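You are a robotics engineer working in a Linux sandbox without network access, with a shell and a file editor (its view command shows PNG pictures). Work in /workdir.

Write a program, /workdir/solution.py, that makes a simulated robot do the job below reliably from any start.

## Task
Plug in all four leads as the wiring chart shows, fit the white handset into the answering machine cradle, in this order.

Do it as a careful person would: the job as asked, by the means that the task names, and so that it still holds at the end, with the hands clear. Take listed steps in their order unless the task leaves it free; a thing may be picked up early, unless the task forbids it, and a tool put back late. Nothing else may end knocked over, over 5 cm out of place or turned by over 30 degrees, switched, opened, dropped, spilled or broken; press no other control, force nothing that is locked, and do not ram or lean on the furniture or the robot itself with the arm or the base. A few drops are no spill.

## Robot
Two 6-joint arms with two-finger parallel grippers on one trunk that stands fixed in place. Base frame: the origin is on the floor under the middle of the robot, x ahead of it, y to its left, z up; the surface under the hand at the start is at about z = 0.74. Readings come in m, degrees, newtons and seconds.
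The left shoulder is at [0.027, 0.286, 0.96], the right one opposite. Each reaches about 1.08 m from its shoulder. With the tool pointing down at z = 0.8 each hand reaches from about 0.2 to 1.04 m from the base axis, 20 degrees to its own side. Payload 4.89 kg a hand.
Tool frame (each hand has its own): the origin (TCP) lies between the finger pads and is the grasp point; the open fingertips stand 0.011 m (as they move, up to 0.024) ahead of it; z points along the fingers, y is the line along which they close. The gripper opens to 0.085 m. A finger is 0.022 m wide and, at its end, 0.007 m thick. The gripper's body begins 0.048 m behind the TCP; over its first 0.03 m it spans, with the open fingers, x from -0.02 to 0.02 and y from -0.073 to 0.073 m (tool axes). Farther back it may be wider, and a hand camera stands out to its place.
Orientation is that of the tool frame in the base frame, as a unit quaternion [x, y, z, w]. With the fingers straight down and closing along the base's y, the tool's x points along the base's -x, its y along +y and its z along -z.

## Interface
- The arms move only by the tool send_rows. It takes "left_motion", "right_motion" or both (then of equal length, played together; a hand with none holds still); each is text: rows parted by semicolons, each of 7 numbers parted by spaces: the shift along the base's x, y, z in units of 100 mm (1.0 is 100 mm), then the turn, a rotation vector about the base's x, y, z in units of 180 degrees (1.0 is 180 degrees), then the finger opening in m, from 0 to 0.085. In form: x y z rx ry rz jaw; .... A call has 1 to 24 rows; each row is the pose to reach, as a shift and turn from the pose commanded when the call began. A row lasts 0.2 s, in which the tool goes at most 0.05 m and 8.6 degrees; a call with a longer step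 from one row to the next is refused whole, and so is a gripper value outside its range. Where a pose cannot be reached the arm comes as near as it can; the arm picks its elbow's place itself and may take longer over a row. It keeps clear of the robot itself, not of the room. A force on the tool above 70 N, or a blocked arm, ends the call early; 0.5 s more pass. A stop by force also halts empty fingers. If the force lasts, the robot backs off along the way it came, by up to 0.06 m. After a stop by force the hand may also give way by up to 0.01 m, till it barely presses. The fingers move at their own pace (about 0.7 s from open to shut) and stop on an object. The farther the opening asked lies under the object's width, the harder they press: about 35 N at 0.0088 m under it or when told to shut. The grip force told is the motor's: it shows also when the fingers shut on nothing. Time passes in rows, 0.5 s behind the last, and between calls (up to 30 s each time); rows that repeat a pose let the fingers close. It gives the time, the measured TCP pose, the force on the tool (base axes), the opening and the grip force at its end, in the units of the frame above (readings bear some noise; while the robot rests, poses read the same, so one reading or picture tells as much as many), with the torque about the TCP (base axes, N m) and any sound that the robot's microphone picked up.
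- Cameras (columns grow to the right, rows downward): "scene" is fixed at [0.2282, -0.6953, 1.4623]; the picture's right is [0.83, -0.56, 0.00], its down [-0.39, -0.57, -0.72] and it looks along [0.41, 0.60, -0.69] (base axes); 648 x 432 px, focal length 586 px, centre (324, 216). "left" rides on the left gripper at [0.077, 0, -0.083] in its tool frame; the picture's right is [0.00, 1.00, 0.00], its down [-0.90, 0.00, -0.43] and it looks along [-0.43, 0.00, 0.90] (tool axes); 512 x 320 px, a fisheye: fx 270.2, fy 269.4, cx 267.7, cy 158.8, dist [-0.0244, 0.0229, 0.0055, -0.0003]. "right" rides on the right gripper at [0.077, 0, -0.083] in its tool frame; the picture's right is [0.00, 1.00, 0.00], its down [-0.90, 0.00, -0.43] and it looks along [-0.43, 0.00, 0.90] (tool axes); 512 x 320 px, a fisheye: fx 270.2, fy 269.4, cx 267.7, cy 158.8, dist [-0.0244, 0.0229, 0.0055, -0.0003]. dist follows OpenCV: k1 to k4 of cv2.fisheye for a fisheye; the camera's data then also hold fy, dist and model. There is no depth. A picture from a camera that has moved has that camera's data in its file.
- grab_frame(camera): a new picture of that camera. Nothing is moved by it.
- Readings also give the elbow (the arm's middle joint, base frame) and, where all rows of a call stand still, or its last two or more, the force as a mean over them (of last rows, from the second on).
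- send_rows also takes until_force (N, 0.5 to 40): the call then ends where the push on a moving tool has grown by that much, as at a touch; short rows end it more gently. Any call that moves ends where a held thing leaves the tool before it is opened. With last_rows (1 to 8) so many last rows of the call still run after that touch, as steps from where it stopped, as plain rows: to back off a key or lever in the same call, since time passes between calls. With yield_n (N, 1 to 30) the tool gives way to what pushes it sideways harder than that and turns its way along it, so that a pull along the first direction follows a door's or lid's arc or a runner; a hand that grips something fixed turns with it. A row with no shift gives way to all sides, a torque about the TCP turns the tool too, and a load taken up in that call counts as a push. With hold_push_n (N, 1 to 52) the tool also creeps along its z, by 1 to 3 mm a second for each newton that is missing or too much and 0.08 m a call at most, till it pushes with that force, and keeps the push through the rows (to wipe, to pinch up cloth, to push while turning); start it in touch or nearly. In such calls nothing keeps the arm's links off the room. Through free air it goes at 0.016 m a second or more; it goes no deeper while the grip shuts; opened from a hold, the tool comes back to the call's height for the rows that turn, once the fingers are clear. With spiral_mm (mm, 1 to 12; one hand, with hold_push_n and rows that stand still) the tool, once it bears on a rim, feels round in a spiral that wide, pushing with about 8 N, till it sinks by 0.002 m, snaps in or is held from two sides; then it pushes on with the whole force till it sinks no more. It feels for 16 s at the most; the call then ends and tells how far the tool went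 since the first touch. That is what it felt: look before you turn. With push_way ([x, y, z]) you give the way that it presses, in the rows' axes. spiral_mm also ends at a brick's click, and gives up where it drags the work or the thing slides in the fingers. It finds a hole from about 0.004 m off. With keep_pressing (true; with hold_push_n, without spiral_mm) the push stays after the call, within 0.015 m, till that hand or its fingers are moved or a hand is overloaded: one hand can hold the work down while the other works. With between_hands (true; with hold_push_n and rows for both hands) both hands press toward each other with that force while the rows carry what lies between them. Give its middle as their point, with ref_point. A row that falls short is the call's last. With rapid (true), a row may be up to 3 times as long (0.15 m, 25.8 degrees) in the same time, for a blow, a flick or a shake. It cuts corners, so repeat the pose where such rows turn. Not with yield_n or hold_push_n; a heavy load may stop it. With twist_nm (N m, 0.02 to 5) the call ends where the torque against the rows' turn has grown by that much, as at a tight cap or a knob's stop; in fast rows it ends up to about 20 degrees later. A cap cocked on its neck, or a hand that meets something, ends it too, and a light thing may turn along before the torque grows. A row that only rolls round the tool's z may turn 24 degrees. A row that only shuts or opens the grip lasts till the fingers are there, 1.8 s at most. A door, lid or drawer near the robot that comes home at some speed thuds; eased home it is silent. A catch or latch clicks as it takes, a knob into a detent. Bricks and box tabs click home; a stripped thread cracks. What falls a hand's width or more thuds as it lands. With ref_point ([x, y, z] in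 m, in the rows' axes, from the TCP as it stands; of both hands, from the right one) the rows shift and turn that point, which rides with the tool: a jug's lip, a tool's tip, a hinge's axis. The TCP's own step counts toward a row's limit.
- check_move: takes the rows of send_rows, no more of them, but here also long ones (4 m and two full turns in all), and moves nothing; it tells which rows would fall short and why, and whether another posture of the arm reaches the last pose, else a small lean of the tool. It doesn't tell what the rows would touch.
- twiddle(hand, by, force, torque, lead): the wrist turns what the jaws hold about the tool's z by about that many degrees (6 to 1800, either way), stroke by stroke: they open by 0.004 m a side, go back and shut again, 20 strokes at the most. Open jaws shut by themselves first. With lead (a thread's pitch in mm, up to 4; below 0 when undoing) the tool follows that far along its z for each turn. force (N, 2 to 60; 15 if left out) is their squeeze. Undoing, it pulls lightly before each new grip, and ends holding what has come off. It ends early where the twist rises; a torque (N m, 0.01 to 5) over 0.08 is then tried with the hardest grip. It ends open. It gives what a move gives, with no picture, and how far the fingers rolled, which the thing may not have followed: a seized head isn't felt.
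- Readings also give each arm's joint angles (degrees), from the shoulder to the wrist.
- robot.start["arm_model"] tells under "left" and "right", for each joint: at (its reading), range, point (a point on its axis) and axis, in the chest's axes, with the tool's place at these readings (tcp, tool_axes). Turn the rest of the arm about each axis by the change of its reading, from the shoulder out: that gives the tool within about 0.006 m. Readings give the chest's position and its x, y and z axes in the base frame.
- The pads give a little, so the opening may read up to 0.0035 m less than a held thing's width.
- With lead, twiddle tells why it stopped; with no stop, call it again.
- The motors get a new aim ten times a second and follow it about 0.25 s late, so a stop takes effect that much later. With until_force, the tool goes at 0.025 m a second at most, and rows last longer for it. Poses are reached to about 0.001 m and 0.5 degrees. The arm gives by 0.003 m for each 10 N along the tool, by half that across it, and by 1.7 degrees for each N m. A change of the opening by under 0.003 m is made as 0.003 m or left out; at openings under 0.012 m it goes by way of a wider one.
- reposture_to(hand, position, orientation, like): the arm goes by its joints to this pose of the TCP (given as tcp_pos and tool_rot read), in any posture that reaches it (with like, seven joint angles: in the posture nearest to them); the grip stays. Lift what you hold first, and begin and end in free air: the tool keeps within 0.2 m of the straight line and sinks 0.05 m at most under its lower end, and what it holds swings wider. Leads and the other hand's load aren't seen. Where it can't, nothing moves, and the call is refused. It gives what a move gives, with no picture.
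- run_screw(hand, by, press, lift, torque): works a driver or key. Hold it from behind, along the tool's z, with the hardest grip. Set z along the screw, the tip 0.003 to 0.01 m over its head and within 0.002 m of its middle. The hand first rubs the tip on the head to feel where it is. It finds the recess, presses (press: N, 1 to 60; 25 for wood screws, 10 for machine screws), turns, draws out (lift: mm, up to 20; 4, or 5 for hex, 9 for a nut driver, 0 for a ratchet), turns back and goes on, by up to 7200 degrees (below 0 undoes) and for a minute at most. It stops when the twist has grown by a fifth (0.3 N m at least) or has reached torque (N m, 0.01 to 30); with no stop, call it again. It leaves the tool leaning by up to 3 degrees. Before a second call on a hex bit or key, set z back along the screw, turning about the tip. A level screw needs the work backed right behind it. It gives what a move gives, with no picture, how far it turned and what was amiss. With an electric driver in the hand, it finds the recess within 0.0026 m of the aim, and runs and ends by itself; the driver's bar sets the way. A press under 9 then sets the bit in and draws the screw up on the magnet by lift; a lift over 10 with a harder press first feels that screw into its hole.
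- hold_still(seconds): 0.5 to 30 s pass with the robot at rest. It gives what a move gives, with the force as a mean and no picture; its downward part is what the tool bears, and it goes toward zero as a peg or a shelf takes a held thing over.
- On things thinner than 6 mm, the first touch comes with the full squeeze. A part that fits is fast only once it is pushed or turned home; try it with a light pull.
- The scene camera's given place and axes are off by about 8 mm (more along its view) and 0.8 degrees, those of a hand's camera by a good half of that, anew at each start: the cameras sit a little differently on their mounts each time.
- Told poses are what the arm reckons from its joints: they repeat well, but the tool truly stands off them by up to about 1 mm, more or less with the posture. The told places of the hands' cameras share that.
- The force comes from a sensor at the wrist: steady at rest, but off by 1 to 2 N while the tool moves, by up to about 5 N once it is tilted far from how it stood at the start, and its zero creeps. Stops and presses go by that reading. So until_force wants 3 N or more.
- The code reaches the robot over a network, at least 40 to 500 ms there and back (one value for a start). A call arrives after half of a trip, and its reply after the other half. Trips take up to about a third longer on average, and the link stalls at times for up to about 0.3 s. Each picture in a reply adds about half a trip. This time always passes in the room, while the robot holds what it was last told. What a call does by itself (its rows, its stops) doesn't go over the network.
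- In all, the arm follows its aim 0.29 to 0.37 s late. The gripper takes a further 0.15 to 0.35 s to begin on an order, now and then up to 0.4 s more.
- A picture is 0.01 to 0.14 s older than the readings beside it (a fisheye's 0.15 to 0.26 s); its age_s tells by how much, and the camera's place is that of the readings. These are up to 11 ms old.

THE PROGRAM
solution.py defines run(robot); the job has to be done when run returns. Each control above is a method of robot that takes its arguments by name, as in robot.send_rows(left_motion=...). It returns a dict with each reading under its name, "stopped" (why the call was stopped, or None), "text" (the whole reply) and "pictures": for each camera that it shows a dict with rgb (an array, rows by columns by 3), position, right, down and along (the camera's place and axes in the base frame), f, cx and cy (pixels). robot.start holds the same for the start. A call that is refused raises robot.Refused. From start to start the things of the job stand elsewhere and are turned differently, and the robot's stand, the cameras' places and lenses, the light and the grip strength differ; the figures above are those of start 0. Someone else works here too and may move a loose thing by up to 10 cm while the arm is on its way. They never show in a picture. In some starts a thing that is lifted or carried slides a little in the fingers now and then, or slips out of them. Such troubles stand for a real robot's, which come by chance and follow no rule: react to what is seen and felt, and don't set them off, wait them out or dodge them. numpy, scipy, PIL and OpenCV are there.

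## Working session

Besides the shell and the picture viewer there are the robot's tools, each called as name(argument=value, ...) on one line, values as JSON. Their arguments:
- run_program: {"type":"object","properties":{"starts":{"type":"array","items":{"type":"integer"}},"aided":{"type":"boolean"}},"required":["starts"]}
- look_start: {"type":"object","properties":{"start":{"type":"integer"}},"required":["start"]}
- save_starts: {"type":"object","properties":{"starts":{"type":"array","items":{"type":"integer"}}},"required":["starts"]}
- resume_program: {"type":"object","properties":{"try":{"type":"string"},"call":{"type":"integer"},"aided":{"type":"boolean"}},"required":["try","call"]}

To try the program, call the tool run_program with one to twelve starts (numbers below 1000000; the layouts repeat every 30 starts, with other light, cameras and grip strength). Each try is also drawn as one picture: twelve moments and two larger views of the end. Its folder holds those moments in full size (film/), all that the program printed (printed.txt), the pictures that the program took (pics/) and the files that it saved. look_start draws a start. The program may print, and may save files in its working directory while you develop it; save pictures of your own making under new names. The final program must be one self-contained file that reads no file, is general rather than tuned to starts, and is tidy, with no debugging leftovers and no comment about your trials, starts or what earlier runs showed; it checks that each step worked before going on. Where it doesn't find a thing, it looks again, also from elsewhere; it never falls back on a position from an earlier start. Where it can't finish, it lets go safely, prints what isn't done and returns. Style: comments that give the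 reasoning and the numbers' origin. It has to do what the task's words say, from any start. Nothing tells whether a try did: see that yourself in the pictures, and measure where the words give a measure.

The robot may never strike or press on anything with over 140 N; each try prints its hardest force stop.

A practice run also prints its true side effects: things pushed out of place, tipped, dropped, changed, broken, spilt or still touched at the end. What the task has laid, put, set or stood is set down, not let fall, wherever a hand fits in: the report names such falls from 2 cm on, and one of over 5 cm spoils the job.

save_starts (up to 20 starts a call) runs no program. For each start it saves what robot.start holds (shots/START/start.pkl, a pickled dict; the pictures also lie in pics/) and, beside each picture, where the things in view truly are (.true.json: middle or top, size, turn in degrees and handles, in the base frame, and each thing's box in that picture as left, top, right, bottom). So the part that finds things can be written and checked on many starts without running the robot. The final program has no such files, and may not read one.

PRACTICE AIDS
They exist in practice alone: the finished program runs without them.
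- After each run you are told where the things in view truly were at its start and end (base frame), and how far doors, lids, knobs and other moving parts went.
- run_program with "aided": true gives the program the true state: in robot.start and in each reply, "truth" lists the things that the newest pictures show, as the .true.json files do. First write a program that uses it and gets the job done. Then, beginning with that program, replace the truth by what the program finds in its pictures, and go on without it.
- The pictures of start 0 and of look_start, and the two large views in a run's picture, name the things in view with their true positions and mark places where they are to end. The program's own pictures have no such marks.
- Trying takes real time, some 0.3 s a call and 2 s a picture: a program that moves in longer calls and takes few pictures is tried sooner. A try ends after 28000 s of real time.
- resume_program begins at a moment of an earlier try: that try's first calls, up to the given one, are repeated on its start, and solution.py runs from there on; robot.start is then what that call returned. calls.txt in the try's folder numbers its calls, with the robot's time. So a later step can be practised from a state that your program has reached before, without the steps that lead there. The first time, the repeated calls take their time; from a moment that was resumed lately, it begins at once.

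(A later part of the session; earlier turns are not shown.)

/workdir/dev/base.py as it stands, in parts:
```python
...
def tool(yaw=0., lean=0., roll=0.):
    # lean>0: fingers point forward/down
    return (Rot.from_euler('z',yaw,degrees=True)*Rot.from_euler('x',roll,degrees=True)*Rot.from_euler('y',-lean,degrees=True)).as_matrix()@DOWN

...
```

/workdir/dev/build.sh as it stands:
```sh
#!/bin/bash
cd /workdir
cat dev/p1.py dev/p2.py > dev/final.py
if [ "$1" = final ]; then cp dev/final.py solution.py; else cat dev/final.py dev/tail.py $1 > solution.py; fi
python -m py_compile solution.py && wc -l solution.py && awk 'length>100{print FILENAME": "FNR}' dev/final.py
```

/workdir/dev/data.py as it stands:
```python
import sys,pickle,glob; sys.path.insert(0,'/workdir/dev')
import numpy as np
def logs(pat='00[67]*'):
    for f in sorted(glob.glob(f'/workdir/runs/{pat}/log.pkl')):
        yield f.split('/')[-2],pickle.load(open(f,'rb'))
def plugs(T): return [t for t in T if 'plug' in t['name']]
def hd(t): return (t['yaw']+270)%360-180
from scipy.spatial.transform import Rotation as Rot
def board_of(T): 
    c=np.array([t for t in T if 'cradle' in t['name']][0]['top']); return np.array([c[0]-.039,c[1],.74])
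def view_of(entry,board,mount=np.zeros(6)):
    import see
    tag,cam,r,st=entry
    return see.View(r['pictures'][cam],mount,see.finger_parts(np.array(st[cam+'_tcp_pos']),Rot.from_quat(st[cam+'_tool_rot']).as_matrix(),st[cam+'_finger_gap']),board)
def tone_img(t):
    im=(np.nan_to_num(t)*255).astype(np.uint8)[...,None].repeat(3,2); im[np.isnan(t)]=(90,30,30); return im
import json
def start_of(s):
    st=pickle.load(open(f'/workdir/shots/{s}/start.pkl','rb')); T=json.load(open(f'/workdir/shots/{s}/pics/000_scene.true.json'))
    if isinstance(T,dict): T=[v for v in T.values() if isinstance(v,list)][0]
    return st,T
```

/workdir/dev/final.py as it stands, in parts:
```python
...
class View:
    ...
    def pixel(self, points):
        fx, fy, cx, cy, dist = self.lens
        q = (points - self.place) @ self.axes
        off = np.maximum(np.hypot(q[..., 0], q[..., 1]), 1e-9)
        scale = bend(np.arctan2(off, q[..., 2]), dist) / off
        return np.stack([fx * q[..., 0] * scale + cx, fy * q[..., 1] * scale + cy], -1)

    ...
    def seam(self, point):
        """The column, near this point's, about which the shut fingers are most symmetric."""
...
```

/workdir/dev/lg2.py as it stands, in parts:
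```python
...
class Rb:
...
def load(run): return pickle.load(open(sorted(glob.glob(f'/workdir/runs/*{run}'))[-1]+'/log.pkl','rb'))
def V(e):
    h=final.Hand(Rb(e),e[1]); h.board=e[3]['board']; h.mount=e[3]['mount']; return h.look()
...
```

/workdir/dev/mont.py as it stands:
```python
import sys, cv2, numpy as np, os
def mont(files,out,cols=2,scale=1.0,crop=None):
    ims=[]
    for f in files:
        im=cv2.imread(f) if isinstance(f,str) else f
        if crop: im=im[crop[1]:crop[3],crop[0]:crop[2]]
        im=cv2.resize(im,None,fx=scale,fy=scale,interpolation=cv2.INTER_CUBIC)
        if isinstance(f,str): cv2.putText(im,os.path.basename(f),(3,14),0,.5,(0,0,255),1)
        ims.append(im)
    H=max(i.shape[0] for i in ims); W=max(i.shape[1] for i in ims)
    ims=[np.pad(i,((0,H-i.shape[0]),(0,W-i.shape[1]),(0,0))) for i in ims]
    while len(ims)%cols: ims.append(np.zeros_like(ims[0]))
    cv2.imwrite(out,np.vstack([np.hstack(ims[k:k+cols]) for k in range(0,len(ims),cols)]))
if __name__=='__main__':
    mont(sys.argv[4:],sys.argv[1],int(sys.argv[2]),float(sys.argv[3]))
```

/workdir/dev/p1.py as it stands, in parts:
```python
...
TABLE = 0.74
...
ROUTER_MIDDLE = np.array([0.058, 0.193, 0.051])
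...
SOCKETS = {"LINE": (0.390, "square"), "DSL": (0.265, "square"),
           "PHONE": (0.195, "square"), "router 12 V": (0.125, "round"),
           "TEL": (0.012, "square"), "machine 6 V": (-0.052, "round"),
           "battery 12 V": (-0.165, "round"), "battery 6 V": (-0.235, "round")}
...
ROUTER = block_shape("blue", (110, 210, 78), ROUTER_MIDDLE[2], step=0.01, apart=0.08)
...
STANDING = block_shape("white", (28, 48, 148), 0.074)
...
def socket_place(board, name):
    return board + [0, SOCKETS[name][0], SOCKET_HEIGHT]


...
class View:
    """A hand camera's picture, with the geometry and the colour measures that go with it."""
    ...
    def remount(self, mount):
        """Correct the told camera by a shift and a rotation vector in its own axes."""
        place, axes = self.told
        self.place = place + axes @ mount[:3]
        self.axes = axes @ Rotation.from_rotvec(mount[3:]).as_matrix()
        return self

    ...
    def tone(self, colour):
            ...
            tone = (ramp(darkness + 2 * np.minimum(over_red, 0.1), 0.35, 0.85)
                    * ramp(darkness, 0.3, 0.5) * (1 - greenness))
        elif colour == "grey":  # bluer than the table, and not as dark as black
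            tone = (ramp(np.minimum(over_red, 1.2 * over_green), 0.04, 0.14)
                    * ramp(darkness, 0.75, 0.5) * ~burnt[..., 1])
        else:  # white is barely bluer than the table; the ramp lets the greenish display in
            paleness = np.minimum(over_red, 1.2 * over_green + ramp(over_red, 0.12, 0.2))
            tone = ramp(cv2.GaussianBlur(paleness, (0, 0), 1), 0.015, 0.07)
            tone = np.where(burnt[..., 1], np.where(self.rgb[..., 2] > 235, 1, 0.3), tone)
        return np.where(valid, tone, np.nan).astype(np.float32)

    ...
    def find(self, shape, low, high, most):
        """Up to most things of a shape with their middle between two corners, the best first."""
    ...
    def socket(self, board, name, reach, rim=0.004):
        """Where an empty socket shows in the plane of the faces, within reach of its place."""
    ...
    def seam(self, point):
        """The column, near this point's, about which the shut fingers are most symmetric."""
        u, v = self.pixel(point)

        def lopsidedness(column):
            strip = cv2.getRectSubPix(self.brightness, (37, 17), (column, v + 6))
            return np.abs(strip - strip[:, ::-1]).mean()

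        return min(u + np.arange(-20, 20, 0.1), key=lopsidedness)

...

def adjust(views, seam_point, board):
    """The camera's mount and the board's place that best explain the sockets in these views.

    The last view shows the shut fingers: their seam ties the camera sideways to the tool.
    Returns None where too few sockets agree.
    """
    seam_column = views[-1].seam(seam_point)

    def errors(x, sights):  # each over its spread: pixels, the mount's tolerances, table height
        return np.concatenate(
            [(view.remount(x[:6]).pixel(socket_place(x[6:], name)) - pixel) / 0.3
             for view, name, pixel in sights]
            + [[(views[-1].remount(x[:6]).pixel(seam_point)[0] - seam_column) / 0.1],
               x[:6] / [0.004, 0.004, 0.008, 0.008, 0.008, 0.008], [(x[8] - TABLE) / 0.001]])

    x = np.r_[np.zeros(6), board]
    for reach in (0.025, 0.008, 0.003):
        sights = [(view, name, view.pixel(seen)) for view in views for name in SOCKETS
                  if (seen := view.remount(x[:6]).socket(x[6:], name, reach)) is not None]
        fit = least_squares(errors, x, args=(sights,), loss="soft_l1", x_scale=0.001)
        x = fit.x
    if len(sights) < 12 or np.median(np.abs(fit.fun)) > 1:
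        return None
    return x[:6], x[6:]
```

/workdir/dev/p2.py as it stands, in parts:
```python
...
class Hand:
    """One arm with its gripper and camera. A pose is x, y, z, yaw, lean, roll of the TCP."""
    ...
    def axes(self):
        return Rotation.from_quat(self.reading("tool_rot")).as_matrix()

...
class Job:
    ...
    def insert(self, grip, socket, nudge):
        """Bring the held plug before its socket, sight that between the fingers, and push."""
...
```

```bash
cd /workdir && sed -n 1,30p runs/012_start71/trace.txt | cut -c1-200; cat dev/lg2.py; python dev/lg2.py 012_start71 0,1,2,3,4,5,6,7
```

```text
      T T gre(-0.139,0.420,0.746,-23,90) gre(-0.167,0.354,0.746,-23,90) grn(-0.137,0.082,0.746,-8,90) grn(-0.148,0.011,0.746,-8,90) bla(-0.072,0.273,0.746,6,90) bla(-0.064,0.202,0.746,6,90) bla(-0.098
    c1 t3.0 r retire [ 0.3301 -0.4792  1.1001] 0 0 F [-0.4, 0.4, 0.1] gap 0.0851 
    c2 t5.3 l find_board [0.6193 0.2004 1.08  ] 0 30 F [-0.5, -0.1, -0.5] gap 0.0851 
    c3 pic0 find_board
<< find [blue(0.8180,0.2729,-0,s0.85)]
>> calibrate [left,0.24]
    c4 t8.0 l calibrate [-0.2002  0.2705  0.9497] 0 35 F [0.1, -0.7, 0.0] gap 0.0851 
    c5 pic1 calibrate
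    c6 t10.7 l calibrate [-0.1002  0.3403  0.9305] -35 20 F [-0.8, -0.4, 0.5] gap 0.0851 
    c7 pic2 calibrate
    c8 t13.2 l calibrate [-0.1299  0.24    0.93  ] -0 20 F [-0.2, -0.1, 0.2] gap 0.0851 
    c9 pic3 calibrate
    c10 t15.7 l calibrate [-0.0999  0.14    0.9299] 35 20 F [0.5, 0.2, 0.0] gap 0.0851 
    c11 pic4 calibrate
    c12 t18.2 l calibrate [-0.0402  0.2399  0.9302] -0 8 F [-0.5, -0.3, -0.1] gap 0.0851 
    c13 pic5 calibrate
    c14 t20.2 l calibrate [-0.08    0.2102  1.    ] -0 10 F [-0.4, -0.1, -0.7] gap 0.0851 
    c15 pic6 calibrate
    c16 t22.3 l calibrate [-0.0799  0.2103  0.9998] -0 10 F [-0.1, -0.1, -0.6] gap 0.0 
    c17 pic7 calibrate
<< calibrate None
>> calibrate [right,-0.1]
    c18 t26.7 l retire [-0.4382  0.3969  1.0999] 0 0 F [0.1, 0.0, -0.7] gap 0.0 
    c19 t30.7 r calibrate [-0.2002 -0.0702  0.9505] 0 35 F [-1.4, -1.4, 1.2] gap 0.0851 
    c20 pic8 calibrate
    c21 t33.4 r calibrate [-0.1002 -0.0004  0.9294] -35 20 F [0.1, -0.5, 0.3] gap 0.0851 
    c22 pic9 calibrate
    c23 t35.9 r calibrate [-0.1303 -0.0997  0.9302] 0 20 F [0.0, 0.3, -0.1] gap 0.0851 
    c24 pic10 calibrate
    c25 t38.4 r calibrate [-0.1    -0.1999  0.9303] 35 20 F [-0.8, 0.5, 0.6] gap 0.0851 
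import sys,pickle,glob; sys.path.insert(0,'/workdir/dev')
import numpy as np, cv2
from mont import mont
import final
from data import tone_img, hd, board_of
class Rb:
    def __init__(s,e): s.start=e[3]; s.e=e
    def grab_frame(s,camera): return s.e[2]
def load(run): return pickle.load(open(sorted(glob.glob(f'/workdir/runs/*{run}'))[-1]+'/log.pkl','rb'))
def V(e):
    h=final.Hand(Rb(e),e[1]); h.board=e[3]['board']; h.mount=e[3]['mount']; return h.look()
def show(run,idx,cols=3,scale=.9,tone=None,out='/workdir/view/a.png'):
    L=load(run); ims=[]
    for i in idx:
        e=L[i]; im=e[2]['pictures'][e[1]]['rgb'][:,:,::-1].copy(); cv2.putText(im,f'{i} {e[1]} {e[0]}',(3,14),0,.5,(0,0,255),1); ims.append(im)
        if tone: ims.append(tone_img(V(e).tone(tone)))
    mont(ims,out,cols,scale)
if __name__=='__main__':
    a=sys.argv; tone=a[3] if len(a)>3 else None
    show(a[1],[int(x) for x in a[2].split(',')],4 if tone else 3,.7 if tone else .9,tone)
```

View /workdir/view/a.png

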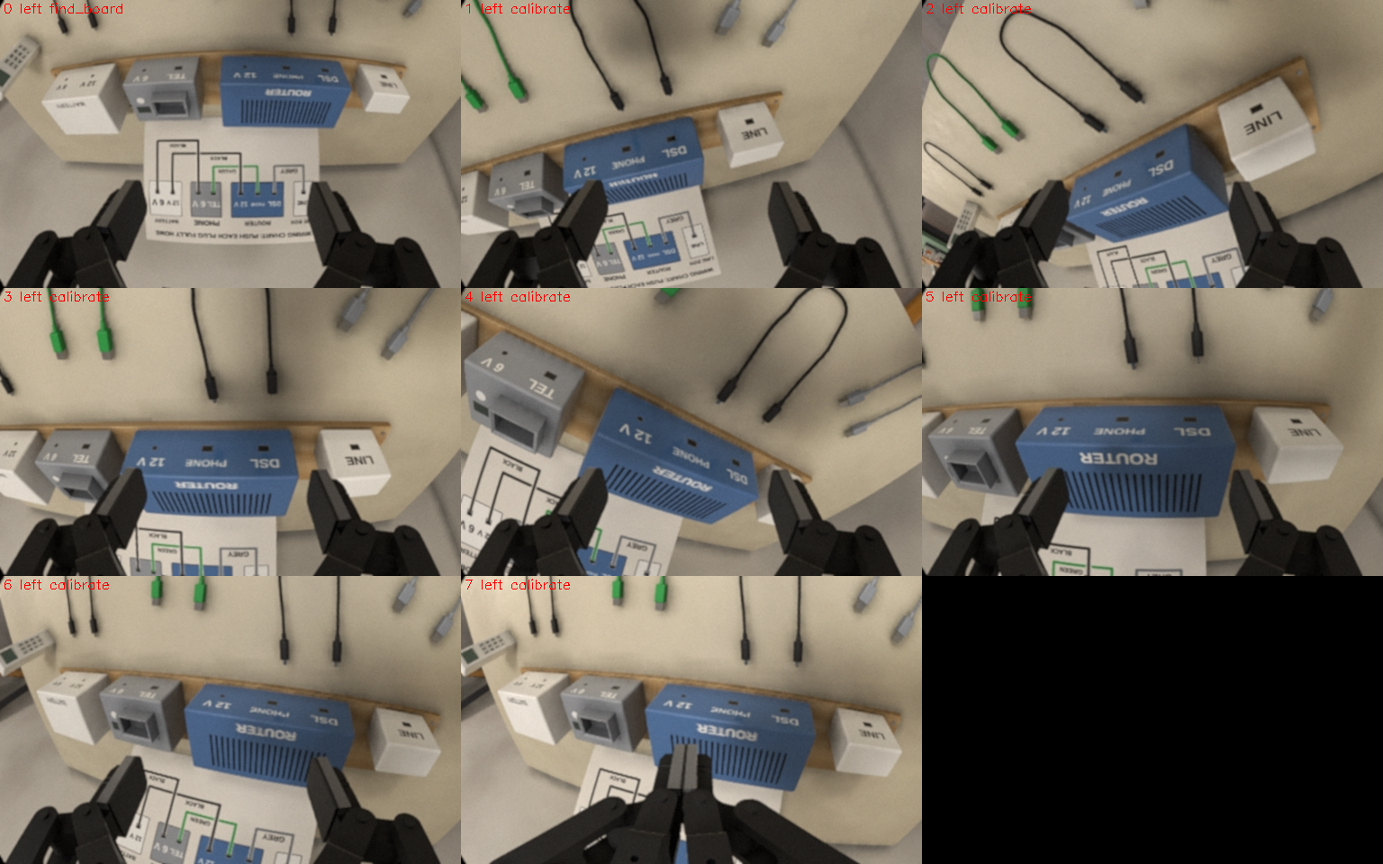

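```bash
cd /workdir && cat > dev/cal2.py <<'EOF'
import sys; sys.path.insert(0,'/workdir/dev')
from lg2 import *; from final import *
np.set_printoptions(precision=4,suppress=True,linewidth=200)
L=load(sys.argv[1]); idx=[i for i,e in enumerate(L) if e[0]=='calibrate' and e[1]==sys.argv[2]]
views=[V(L[i]) for i in idx]
e=L[idx[-1]]; h=Hand(Rb(e),e[1]); sp=h.place+h.axes@[.011,0,0]
v=views[-1]; print('pred',v.pixel(sp),'seam',v.seam(sp))
u,w=v.pixel(sp)
def lop(c):
    s=cv2.getRectSubPix(v.brightness,(37,17),(c,w+6)); return np.abs(s-s[:,::-1]).mean()
print([(round(c-u),round(float(lop(c)),3)) for c in u+np.arange(-20,21,1)])
im=cv2.getRectSubPix(v.rgb[:,:,::-1].copy(),(101,81),(u,w)); im=cv2.resize(im,None,fx=8,fy=8,interpolation=cv2.INTER_NEAREST)
c=(v.seam(sp)-u+50.5)*8; cv2.line(im,(int(c),0),(int(c),100),(0,0,255)); cv2.circle(im,(404,324),3,(0,255,0))
cv2.imwrite('/workdir/view/a.png',im)
EOF
python dev/cal2.py 012_start71 left
```

```text
pred [268.2466 218.4687] seam 269.7466412048317
[(-20, 0.401), (-19, 0.513), (-18, 0.598), (-17, 0.662), (-16, 0.699), (-15, 0.692), (-14, 0.628), (-13, 0.622), (-12, 0.681), (-11, 0.739), (-10, 0.794), (-9, 0.833), (-8, 0.847), (-7, 0.863), (-6, 0.936), (-5, 0.935), (-4, 0.836), (-3, 0.681), (-2, 0.535), (-1, 0.422), (0, 0.325), (1, 0.238), (2, 0.251), (3, 0.391), (4, 0.52), (5, 0.647), (6, 0.773), (7, 0.888), (8, 1.002), (9, 1.105), (10, 1.162), (11, 1.174), (12, 1.157), (13, 1.115), (14, 1.045), (15, 0.95), (16, 0.865), (17, 0.787), (18, 0.698), (19, 0.631), (20, 0.574)]
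```

View /workdir/view/a.png

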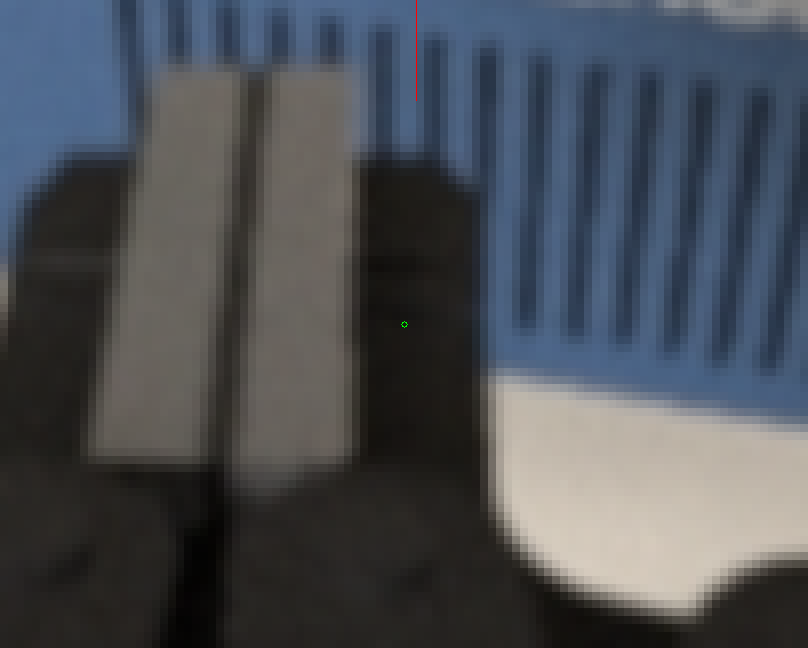

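```bash
cd /workdir && python - <<'EOF'
p1=open('dev/p1.py').read()
def rep(s,a,b):
    assert s.count(a)==1,(s.count(a),a)
    return s.replace(a,b)
a=p1.index('def adjust(')
p1=p1[:a]+'''def adjust(views, seam_point, board):
    """The camera's mount and the board's place that best explain the sockets in these views.

    The last view shows the shut fingers: once the sockets have told where to look for their
    seam, it ties the camera sideways to the tool. Returns None where the sights don't agree.
    """
    def errors(x):  # each over its spread: pixels, the mount's tolerances, the table's height
        return np.concatenate(
            [(view.remount(x[:6]).pixel(socket_place(x[6:], name)) - pixel) / 0.3
             for view, name, pixel in sights]
            + [(views[-1].remount(x[:6]).pixel(seam_point)[0] - seam) / 0.1,
               x[:6] / [0.004, 0.004, 0.008, 0.008, 0.008, 0.008], [(x[8] - TABLE) / 0.001]])

    x, seam = np.r_[np.zeros(6), board], np.array([])
    for reach in 0.03, 0.008, 0.003:
        sights = [(view, name, view.pixel(seen)) for view in views for name in SOCKETS
                  if (seen := view.remount(x[:6]).socket(x[6:], name, reach)) is not None]
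        if reach == 0.003:
            seam = np.array([views[-1].seam(seam_point)])
        fit = least_squares(errors, x, loss="soft_l1", x_scale=0.001)
        x = fit.x
    if len(sights) < 12 or np.median(np.abs(fit.fun)) > 1:
        return None
    return x[:6], x[6:]
'''
p1=rep(p1,"return min(u + np.arange(-20, 20, 0.1), key=lopsidedness)","return min(u + np.arange(-12, 12, 0.1), key=lopsidedness)")
p1=rep(p1,"(37, 17), (column, v + 6))","(37, 17), (column, v))")
open('dev/p1.py','w').write(p1)
EOF
dev/build.sh; cat > dev/cal3.py <<'EOF'
import sys; sys.path.insert(0,'/workdir/dev')
from lg2 import *; import final; from final import *
np.set_printoptions(precision=1,suppress=True,linewidth=200)
info={}
_s=View.seam
def seam(self,p):
    c=_s(self,p); info['d']=c-self.pixel(p)[0]; u,w=self.pixel(p); s=cv2.getRectSubPix(self.brightness,(37,17),(c,w)); info['lop']=np.abs(s-s[:,::-1]).mean(); return c
View.seam=seam
_l=final.least_squares
def ls(*a,**k):
    r=_l(*a,**k); info['n']=(len(r.fun)-8)//2; info['med']=np.median(np.abs(r.fun)); info['rms']=np.sqrt(np.mean(r.fun**2)); return r
final.least_squares=ls
A=[]
for d in sorted(sum([glob.glob('/workdir/runs/'+p+'*') for p in sys.argv[1:]],[])):
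    L=load(d.split('/')[-1])
    T=[t for e in L for t in e[2].get('truth',[]) if 'cradle' in t['name']]
    if not T: continue
    b=np.array(T[0]['top'])-[.0395,0,.084]
    for side in 'left','right':
        idx=[i for i,e in enumerate(L) if e[0]=='calibrate' and e[1]==side][:7]
        views=[V(L[i]) for i in idx]; e=L[idx[-1]]; h=Hand(Rb(e),side)
        old=[e2[3] for e2 in L if e2[1]==side and e2[3]['board'] is not None]
        if side=='left':
            b0=V(L[0]).find(ROUTER,(0.45,-0.4),(1.15,0.7),1)[0].centre-ROUTER_MIDDLE
        r=adjust(views,h.place+h.axes@[.011,0,-.002],b0)
        if r is None: print(d[-11:],side,'NONE',info); continue
        row=np.r_[(r[1]-b)*1000,info['d'],info['lop']*10,info['n'],info['med'],info['rms']]; A.append(row)
        if abs(info['d'])>4 or np.abs(row[:3]).max()>1.3 or info['lop']>.2: print(d[-11:],side,row,'mount',r[0]*1000,'b0',(b0-b)*1000,'old',(old[0]['board']-b)*1000 if old else '')
        b0=r[1]
A=np.array(A); print(len(A),'\n',A.mean(0),'\n',A.std(0),'\n',A.min(0),'\n',A.max(0))
EOF
python dev/cal3.py 010 011 012
```

```text
1151 solution.py
010_start30 right [-1.9 -0.  -0.1  0.4  0.6 39.   0.3  0.4] mount [-3.4  2.  -1.4 -3.3 -3.6  5. ] b0 [-1.2 -0.6 -0.8] old [-1.9 -0.2 -0.2]
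010_start32 right [-1.9 -1.6 -0.9 -3.5  0.6 40.   0.4  0.6] mount [-0.4 -0.5  0.8 -0.6 -0.2 -0.1] b0 [-1.2 -1.  -0.3] old [-1.8 -1.6 -0.9]
010_start58 left [-1.5 -0.3  0.1  1.1  0.9 39.   0.3  0.5] mount [-2.5 -1.3  0.4  1.4  1.4 -7.3] b0 [1.4 1.1 0. ] old [-1.5 -0.3  0.1]
010_start58 right [-2.3 -0.2 -0.   0.4  0.5 36.   0.2  0.4] mount [ 0.9  0.5  6.9 -1.  12.5 -3.4] b0 [-1.5 -0.3  0.1] old [-2.2 -0.2  0. ]
010_start59 right [-3.5 -0.8 -1.2 -1.2  0.7 30.   0.4  0.5] mount [-6.2  0.4  1.9 -1.2  3.   3.6] b0 [-1.2  0.5  0.3] old [-3.5 -0.9 -1.2]
011_start63 left [-2.2 -0.7 -1.   0.5  1.1 43.   0.4  0.5] mount [-4.5  0.5  3.2 -0.4 12.1  3.5] b0 [-5.3 -2.4  0. ] old [-2.1 -0.8 -1. ]
011_start63 right [-1.5 -0.5 -0.5  0.2  0.8 37.   0.1  0.4] mount [-4.7  0.6 -2.7  0.2 -3.1  3.7] b0 [-2.2 -0.7 -1. ] old [-1.6 -0.6 -0.4]
011_start64 right [-1.7  0.2 -0.4  3.9  1.  39.   0.4  0.7] mount [-6.6  1.7  0.1  0.6  4.6  2.3] b0 [-0.9 -0.5  0.4] old [-1.7  0.  -0.6]
011_start65 left [-2.  -0.  -0.5  0.4  0.8 40.   0.3  0.5] mount [ 0.  -3.4 -7.1 -7.   0.  -4.6] b0 [0.1 1.4 0. ] old [-2.   0.  -0.5]
011_start65 right [-2.4 -0.2 -1.2 -0.2  0.6 37.   0.3  0.4] mount [  0.9   1.6   3.    3.6 -11.9   3.9] b0 [-2.  -0.  -0.5] old [-2.4 -0.2 -1.1]
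011_start68 right [-1.6 -1.4 -0.5 -2.8  0.6 41.   0.4  0.7] mount [-1.7 -0.8 -6.6  3.4  0.9  1. ] b0 [-0.6 -0.2 -0.5] old [-1.7 -1.5 -0.5]
011_start69 right [-1.7 -0.3 -0.6  1.   0.8 42.   0.4  0.5] mount [ -5.8  -5.  -11.2  -2.7   4.5   1.8] b0 [-1.  -0.4  1. ] old [-1.9 -0.3 -0.6]
011_start79 right [-0.5  0.  -0.5  4.7  0.6 39.   0.5  0.8] mount [ -2.    0.9   5.4  -3.  -13.2   4. ] b0 [-0.5  0.2  0.1] old [-0.6  0.  -0.5]
012_start73 left [ 1.4 -0.7  1.2  0.1  1.  42.   0.2  0.4] mount [ 1.9  0.  -2.5 -4.6  2.1 -1.5] b0 [-0.4  1.3  0. ] old [ 1.5 -0.7  1.2]
012_start80 right [-1.2 -1.4 -1.4 -1.2  0.5 40.   0.4  0.6] mount [ 3.   0.7 -3.5 -4.8  2.7  2.5] b0 [-0.6 -0.9  0.5] old [-1.2 -1.3 -1.3]
012_start82 left [-1.3  0.2 -0.   0.3  0.5 40.   0.2  0.5] mount [ 0.7 -0.6  4.6  0.6 -0.1  0.7] b0 [-2.9  0.1  0. ] old [-1.3  0.2 -0. ]
012_start83 right [-2.  -0.9 -0.9  0.5  0.4 36.   0.2  0.4] mount [-4.9  1.4  1.9 -3.3  1.  -4. ] b0 [-0.7 -0.3 -0.7] old [-2.  -1.  -1.1]
56 
 [-0.8 -0.3 -0.1  0.3  0.8 39.6  0.3  0.5] 
 [0.9 0.5 0.6 1.6 0.2 2.2 0.1 0.1] 
 [-3.5 -1.6 -1.4 -3.5  0.4 30.   0.1  0.4] 
 [ 1.4  0.8  1.2  4.7  1.3 45.   0.5  0.8]
```

```bash
cd /workdir && python - <<'EOF'
p1=open('dev/p1.py').read()
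def rep(s,a,b):
    assert s.count(a)==1,(s.count(a),a)
    return s.replace(a,b)
p1=rep(p1,"    def errors(x):  # each over its spread: pixels, the mount's tolerances, the table's height","    def errors(x, sights, seam):  # each over its spread: pixels, mount tolerances, table height")
p1=rep(p1,'''least_squares(errors, x, loss="soft_l1", x_scale=0.001)''','''least_squares(errors, x, args=(sights, seam), loss="soft_l1", x_scale=0.001)''')
p1=rep(p1,'''    x, seam = np.r_[np.zeros(6), board], np.array([])
''','''    x = np.r_[np.zeros(6), board]
''')
p1=rep(p1,'''        if reach == 0.003:
            seam = np.array([views[-1].seam(seam_point)])
''','''        seam = [views[-1].seam(seam_point)] if reach == 0.003 else []
''')
open('dev/p1.py','w').write(p1)
EOF
dev/build.sh; sed -i 's/\[.011,0,-.002\]/[.011,0,0]/' dev/cal3.py; python dev/cal3.py 012 | tail -5; grep -A1 ">> insert" runs/012_start71/trace.txt | cut -c1-150; sed -n '/>> cradle/,$p' runs/012_start75/trace.txt | grep -v "<< find \[" | cut -c1-210; python dev/ins.py 012
```

```text
1150 solution.py
24 
 [-0.5 -0.3  0.1 -0.1  0.8 39.5  0.3  0.5] 
 [0.7 0.5 0.6 1.4 0.2 1.4 0.1 0.1] 
 [-2.  -1.4 -1.3 -2.3  0.4 36.   0.1  0.4] 
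 [ 1.4  0.7  1.2  2.9  1.2 42.   0.4  0.7]
>> insert [Grip(tw0,h0.0210,True),machine 6 V,0]
    c386 t587.2 l insert [-0.0436 -0.0601  0.8097] 0 15 F [0.1, 0.7, 0.2] gap 0.0126 
--
>> insert [Grip(tw0,h0.0209,True),machine 6 V,0]
    c671 t1029.3 l insert [-0.0431 -0.0597  0.81  ] -0 15 F [-0.4, 0.8, 0.1] gap 0.0126 
--
>> insert [Grip(tw0,h0.0211,True),machine 6 V,0]
    c1038 t1587.4 l insert [-0.0431 -0.0602  0.81  ] 0 15 F [-0.1, 1.2, 1.0] gap 0.0126 
>> cradle [stand(-0.0804,-0.4085,6,s0.93)]
>> grasp_handset [stand(-0.0804,-0.4085,6,s0.93),[0.6742,-0.3188,0.872,6.028,25,0],0.048]
    c240 t446.2 r grasp_handset [-0.0251 -0.4027  0.9402] 6 -0 F [0.0, -0.3, 0.6] gap 0.0853 
    c241 pic60 grasp_handset
    c242 t448.0 r grasp_handset [-0.0851 -0.4093  0.9301] 6 25 F [-0.5, -0.7, 0.3] gap 0.0745 
    c243 t451.0 r grasp_handset [-0.0852 -0.4092  0.8723] 6 25 F [-1.1, -0.9, 0.6] gap 0.0745 
    c244 t453.4 r grasp_handset [-0.0851 -0.4092  0.8723] 6 25 F [-0.6, -0.8, 0.2] gap 0.0479 
<< grasp_handset True
    c245 pic61 cradle
    c246 t455.1 r cradle [-0.0856 -0.4092  0.9892] 6 25 F [-0.1, -1.1, -0.5] gap 0.0299 ['stopped in row 5 (right hand): the held thing left the tool']
    c247 pic62 locate
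      T whi(-0.080,-0.409,0.814,6,1)
<< follow_front [[0.6885, -0.32, 0.88],pitch2.0,0.2519541]
    c248 t458.1 r cradle [-0.1198 -0.4596  0.9202] 6 25 F [-0.3, -0.6, 0.6] gap 0.0 
    c249 t460.2 r set_down [-0.1198 -0.4597  0.92  ] 6 25 F [-0.1, -0.5, 0.7] gap 0.0847 
<< cradle False
>> connect [LINE]
<< connect True
>> connect [PHONE]
<< connect True
>> connect [machine 6 V]
<< connect True
>> connect [router 12 V]
<< connect True
>> empty_sockets [{'TEL', 'machine 6 V', 'PHONE', 'battery 12 V', 'battery 6 V', 'LINE', 'router 12 V', 'DSL'}]
    c250 t463.2 r retire [-0.4299 -0.5694  1.0999] 0 0 F [0.1, -0.3, 0.3] gap 0.0853 
    c251 t466.3 l empty_sockets [-0.1199  0.2596  0.95  ] 0 15 F [-0.3, 1.3, 0.1] gap 0.0853 
    c252 pic63 empty_sockets
      T whi(-0.080,-0.408,0.814,6,0)
    c253 t469.7 l empty_sockets [-0.1202 -0.1106  0.9507] 0 15 F [-0.3, 1.5, -0.5] gap 0.0853 
    c254 pic64 empty_sockets
<< empty_sockets set()
>> ready_handset []
>> find_handset []
    c255 t473.9 l retire [-0.4301  0.389   1.1001] -0 0 F [-1.1, 0.6, -0.3] gap 0.0853 
    c256 t477.2 r spot_handset [-0.0255 -0.4086  0.9998] -0 -0 F [-0.2, 0.0, 0.1] gap 0.0853 
    c257 pic65 spot_handset
<< spot_handset None
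    c258 t479.7 r spot_handset [-0.195  -0.4205  0.9999] -0 -0 F [-0.2, -0.2, 0.1] gap 0.0847 
    c259 pic66 spot_handset
<< spot_handset flat(-0.0151,-0.3969,11,s0.74)
    c260 t482.7 r spot_handset [ 0.0399 -0.3972  1.0002] 0 -0 F [-0.3, -0.8, 0.4] gap 0.0853 
    c261 pic67 spot_handset
<< spot_handset None
    c262 t484.7 r spot_handset [-0.0254 -0.3806  1.0002] 0 -0 F [-0.3, -0.2, 0.3] gap 0.0847 
    c263 pic68 spot_handset
<< spot_handset stand(-0.0793,-0.4079,6,s0.98)
    c264 t486.8 r spot_handset [-0.0243 -0.4084  1.    ] -0 -0 F [-0.3, -0.1, 0.3] gap 0.0853 
    c265 pic69 spot_handset
<< spot_handset stand(-0.0796,-0.4075,6,s0.98)
<< find_handset stand(-0.0796,-0.4075,6,s0.98)
    c266 t489.6 r ready_handset [-0.1046 -0.4101  0.9299] 6 25 F [0.0, -0.8, 0.6] gap 0.0847 
    c267 pic70 ready_handset
<< shows_display False
<< shows_display True
<< ready_handset stand(-0.0796,-0.4075,6,s0.98)
>> cradle [stand(-0.0796,-0.4075,6,s0.98)]
>> grasp_handset [stand(-0.0796,-0.4075,6,s0.98),[0.675,-0.3177,0.872,5.718,25,0],0.048]
    c268 t491.9 r grasp_handset [-0.0248 -0.4013  0.9398] 6 0 F [-0.3, -0.2, 0.5] gap 0.0853 
    c269 pic71 grasp_handset
    c270 t493.7 r grasp_handset [-0.0844 -0.4077  0.9298] 6 25 F [-0.1, -0.7, 0.5] gap 0.0741 
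    c271 t496.8 r grasp_handset [-0.0851 -0.4081  0.8715] 6 25 F [0.0, -0.6, 0.6] gap 0.0741 
    c272 t499.2 r grasp_handset [-0.0851 -0.4081  0.8716] 6 25 F [-0.2, -0.3, 0.4] gap 0.0479 
<< grasp_handset True
    c273 pic72 cradle
    c274 t504.1 r cradle [-0.0598  0.      0.9994] -0 25 F [0.0, -0.3, -1.1] gap 0.0479 
    c275 pic73 locate
      T whi(-0.055,0.000,0.942,0,0)
<< follow_front [[0.705, 0.0904, 0.942],pitch0.2,0.9928662]
    c276 t507.0 r steer [ 0.0353 -0.0005  0.9983] -0 25 F [-0.5, -0.5, -2.3] gap 0.0479 
    c277 pic74 locate
      T whi(0.040,-0.001,0.934,0,0)
<< follow_front [[0.7994, 0.0897, 0.9354],pitch0.0,0.9882046]
    c278 t509.0 r steer [ 0.0355 -0.0007  1.0046] -0 25 F [-0.4, -0.7, -1.8] gap 0.0479 
    c279 pic75 locate
      T whi(0.040,-0.001,0.940,0,0)
<< follow_front [[0.7998, 0.0895, 0.9407],pitch-0.1,0.9877929]
    c280 t513.0 r cradle [ 0.036  -0.0001  0.9622] -0 25 F [-1.0, -0.6, 1.2] gap 0.0479 ['stopped in row 13 (right hand): FORCE']
    c281 t514.5 r cradle [ 0.0355 -0.0001  0.9622] -0 25 F [0.4, -0.8, 1.2] gap 0.0479 ['stopped in row 5 (right hand): FORCE']
    c282 pic76 locate
      T whi(0.040,-0.001,0.898,0,0)
<< follow_front [[0.7996, 0.0901, 0.8995],pitch0.6,0.9608959]
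    c283 t517.2 r cradle [0.0355 0.     0.9622] -0 25 F [0.2, -0.4, 0.7] gap 0.0853 
    c284 pic77 locate
<< follow_front [[0.7994, 0.0901, 0.8992],pitch0.8,0.9439206]
    c285 t519.4 r cradle [-0.0044  0.      1.0314] -0 25 F [0.2, -0.6, -0.5] gap 0.0853 
<< cradle True
    c286 t520.5 l retire [-0.4299  0.3893  1.1003] -0 0 F [-0.6, 0.9, -0.2] gap 0.0853 
    c287 t524.8 r retire [-0.4296 -0.5692  1.0998] 0 0 F [0.1, -0.9, 0.2] gap 0.0853 
boards [0.7597 0.0907 0.74  ] [0.7596 0.0903 0.7395] [0.761 0.091 0.824] [ 0.0032 -0.0057 -0.0036 -0.0071  0.0019 -0.0136] [ 0.0022  0.0008 -0.0049 -0.0075 -0.0029  0.0057]
_start71 left machine 6 V False [-1.3  0.4  0.3  0.7  0.7  0.   0.   0. ]
_start71 left machine 6 V False [ 0.2  0.  -0.1  0.9  0.7  0.   0.   0. ]
_start71 left machine 6 V False [-1.8  0.5  0.1  0.5  0.7  1.   0.   0. ]
x y dz_inhand z_at_socket boardz yaw tilt pushes
0 44 [ 9.  -0.2  0.3  0.6  0.3  0.   0.2  0. ] [1.1 0.4 0.3 0.6 0.5 0.2 0.5 0. ] [ 5.8 -0.8 -0.3 -1.  -0.6 -1.   0.   0. ] [12.3  0.7  1.   1.9  1.2  1.   2.   0. ]
1 44 [ 7.1 -0.1  0.   0.1 -0.  -0.1  0.2  0. ] [1.  0.4 0.5 0.7 0.6 0.4 0.6 0. ] [ 5.5 -0.9 -0.7 -1.2 -1.3 -1.   0.   0. ] [9.9 1.1 1.6 1.5 1.2 1.  3.  0. ]
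```

```bash
cd /workdir && grep -A4 -E "pic(65|57|58) " runs/012_start75/trace.txt | cut -c1-150; python dev/lg2.py 012_start75 58,65,68,69 white
```

```text
    c235 pic57 spot_handset
<< find [stand(-0.0800,-0.4083,6,s0.98)]
<< find [flat(-0.0556,-0.4356,-85,s0.29),flat(-0.0632,-0.3818,-79,s0.28)]
<< find [edge(-0.0894,-0.3840,-75,s0.23),edge(-0.0645,-0.4468,72,s0.19)]
<< spot_handset stand(-0.0800,-0.4083,6,s0.98)
--
    c237 pic58 spot_handset
<< find [stand(-0.0804,-0.4085,6,s0.93)]
<< find [flat(-0.0693,-0.3846,-85,s0.48),flat(-0.0568,-0.4335,-91,s0.29)]
<< find [edge(-0.0696,-0.4359,81,s0.30),edge(-0.0752,-0.3850,-69,s0.26)]
<< spot_handset stand(-0.0804,-0.4085,6,s0.93)
--
    c257 pic65 spot_handset
<< find [stand(-0.0865,-0.4029,8,s0.15)]
<< find []
<< find []
<< spot_handset None
```

View /workdir/view/a.png

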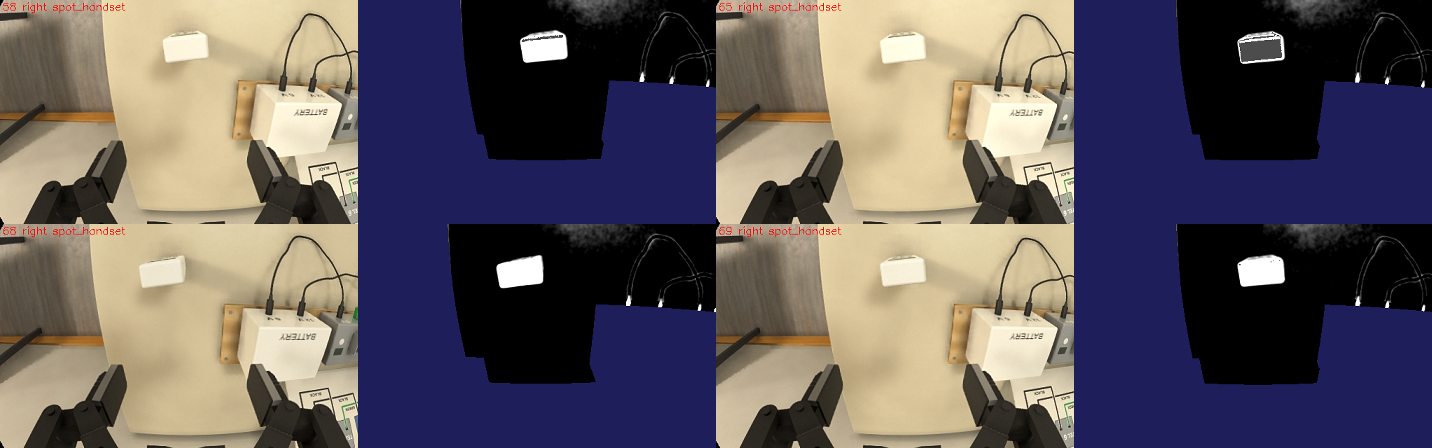

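```bash
cd /workdir && ls dev runs | head -150 | tr '\n' ' '; cat dev/data.py; python - <<'EOF'
import sys; sys.path.insert(0,'/workdir/dev')
from lg2 import *; from final import *
L=load('012_start75')
for i in 58,65,69:
    v=V(L[i]); r,g,b=np.moveaxis(v.logs,-1,0); t=v.bare&(v.rgb.max(-1)<250)
    print(v.rgb[72,268],np.median(v.rgb[t],0),(b-g)[72,268]-np.median((b-g)[t]),(b-r)[72,268]-np.median((b-r)[t]))
EOF
```

```text
dev: ba0.py base.py build.sh cal2.py cal3.py cam.py chk.py data.py final.py ins.py kin.py lg.py lg2.py mont.py montage.py mounts.pkl p1.py p1_v1.py p2.py p2_v1.py proto.py see.py tail.py tfp.py ths.py tplug.py truths.py  runs: 003_start0 004_start0 005_start0 006_start14 006_start24 006_start26 006_start6 007_start1 007_start13 007_start19 007_start2 007_start21 007_start28 007_start3 007_start5 010_start30 010_start32 010_start58 010_start59 011_start60 011_start61 011_start62 011_start63 011_start64 011_start65 011_start66 011_start67 011_start68 011_start69 011_start70 011_start79 012_start71 012_start72 012_start73 012_start74 012_start75 012_start76 012_start77 012_start78 012_start80 012_start81 012_start82 012_start83 import sys,pickle,glob; sys.path.insert(0,'/workdir/dev')
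import numpy as np
def logs(pat='00[67]*'):
    for f in sorted(glob.glob(f'/workdir/runs/{pat}/log.pkl')):
        yield f.split('/')[-2],pickle.load(open(f,'rb'))
def plugs(T): return [t for t in T if 'plug' in t['name']]
def hd(t): return (t['yaw']+270)%360-180
from scipy.spatial.transform import Rotation as Rot
def board_of(T): 
    c=np.array([t for t in T if 'cradle' in t['name']][0]['top']); return np.array([c[0]-.039,c[1],.74])
def view_of(entry,board,mount=np.zeros(6)):
    import see
    tag,cam,r,st=entry
    return see.View(r['pictures'][cam],mount,see.finger_parts(np.array(st[cam+'_tcp_pos']),Rot.from_quat(st[cam+'_tool_rot']).as_matrix(),st[cam+'_finger_gap']),board)
def tone_img(t):
    im=(np.nan_to_num(t)*255).astype(np.uint8)[...,None].repeat(3,2); im[np.isnan(t)]=(90,30,30); return im
import json
def start_of(s):
    st=pickle.load(open(f'/workdir/shots/{s}/start.pkl','rb')); T=json.load(open(f'/workdir/shots/{s}/pics/000_scene.true.json'))
    if isinstance(T,dict): T=[v for v in T.values() if isinstance(v,list)][0]
    return st,T
[255 246 222] [220. 201. 158.] 0.12933016 0.18655205
[254 253 228] [228. 207. 163.] 0.12717819 0.21263695
[248 241 217] [216. 196. 155.] 0.12640572 0.18642235
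```

```bash
cd /workdir && cat > dev/ths2.py <<'EOF'
import sys; sys.path.insert(0,'/workdir/dev')
from lg2 import *; from final import *
np.set_printoptions(precision=1,suppress=True,linewidth=200)
A=[]; ims=[]
for d in sorted(sum([glob.glob('/workdir/runs/'+p+'*') for p in sys.argv[1:]],[])):
    L=load(d.split('/')[-1]); n=0
    for i,e in enumerate(L):
        if e[0] not in('spot_handset','grasp_handset'): continue
        n+=1
        if n>14: break
        T=[t for t in e[2].get('truth',[]) if 'handset' in t['name']]
        if not T or T[0]['tilt']>5: continue
        t=T[0]; v=V(e); c=np.array(t['centre'])
        if np.linalg.norm((v.place-c)[:2])>.06: continue
        f=v.find(STANDING,c-.1,c+.1,1)
        s=f[0].score if f else 0; err=(f[0].centre-c)*1000 if f else np.zeros(3); dy=(f[0].yaw-hd(t)+90)%180-90 if f else 0
        A.append([s*10,*err[:2],dy])
        if s<.8 or np.abs(err[:2]).max()>3: print(d[-11:],i,e[0],np.array(A[-1])); ims+= [v.rgb[:,:,::-1],tone_img(v.tone('white'))]
A=np.array(A); print(len(A),A.mean(0),A.std(0),A.min(0),A.max(0))
if ims: mont(ims[:24],'/workdir/view/a.png',6,.45)
EOF
python dev/ths2.py 010 011 012; python - <<'EOF'
p1=open('/workdir/dev/p1.py').read()
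a='''            tone = np.where(burnt[..., 1], np.where(self.rgb[..., 2] > 235, 1, 0.3), tone)
'''
b='''            # Where green is burnt out the table looks bluer than it is, so it takes more.
            surely = (over_green > 0.085) | (self.rgb[..., 2] > 245)
            tone = np.where(burnt[..., 1], np.where(surely, 1, 0.3), tone)
'''
assert a in p1
open('/workdir/dev/p1.py','w').write(p1.replace(a,b))
EOF
dev/build.sh; python dev/ths2.py 010 011 012
```

```text
010_start30 16 spot_handset [0. 0. 0. 0.]
010_start30 59 spot_handset [0. 0. 0. 0.]
010_start30 67 spot_handset [0. 0. 0. 0.]
010_start59 16 spot_handset [ 7.3 -3.7 -1.   0.1]
010_start59 17 spot_handset [ 9.9 -3.3 -1.1 -0. ]
010_start59 20 spot_handset [ 9.9 -3.7 -0.9 -0.3]
010_start59 21 spot_handset [ 9.8 -3.6 -1.  -0.5]
010_start59 60 spot_handset [ 9.3 -3.4 -0.6 -0.4]
010_start59 61 spot_handset [ 9.8 -3.8 -0.9 -0.3]
011_start60 19 spot_handset [ 5.6  1.9 -0.8  0. ]
011_start60 20 spot_handset [ 1.2 -4.5  3.1 -0.2]
011_start60 22 spot_handset [ 7.8  1.8 -0.7  0.2]
011_start60 61 spot_handset [ 3.1 -0.4 -9.3 76.4]
011_start67 16 spot_handset [  5.8   8.    7.5 -85.7]
012_start75 16 spot_handset [  6.5 -15.   -4.6  23.2]
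012_start75 65 spot_handset [ 1.9 -7.8  2.7 -3.4]
012_start75 67 spot_handset [0. 0. 0. 0.]
012_start77 19 spot_handset [  2.3  -3.    7.  -57.5]
012_start80 17 spot_handset [0. 0. 0. 0.]
199 [ 9.2 -0.6  0.1 -0.3] [1.9 1.7 1.2 9.3] [  0.  -15.   -9.3 -85.7] [10.   8.   7.5 76.4]
1152 solution.py
010_start30 16 spot_handset [0. 0. 0. 0.]
010_start30 59 spot_handset [0. 0. 0. 0.]
010_start30 67 spot_handset [0. 0. 0. 0.]
010_start59 16 spot_handset [ 9.8 -3.7 -1.   0.2]
010_start59 17 spot_handset [ 9.9 -3.3 -1.1 -0. ]
010_start59 20 spot_handset [ 9.9 -3.7 -0.9 -0.3]
010_start59 21 spot_handset [ 9.9 -3.6 -1.  -0.5]
010_start59 60 spot_handset [ 9.9 -3.4 -0.6 -0.4]
010_start59 61 spot_handset [ 9.9 -3.8 -0.9 -0.3]
011_start67 16 spot_handset [  5.8   8.    7.5 -85.7]
012_start75 16 spot_handset [  6.9 -14.9   1.1  -5.8]
012_start75 67 spot_handset [0. 0. 0. 0.]
012_start80 17 spot_handset [0. 0. 0. 0.]
199 [ 9.5 -0.5  0.1 -0.5] [1.6 1.6 0.8 6.1] [  0.  -14.9  -2.2 -85.7] [10.   8.   7.5  1.4]
```

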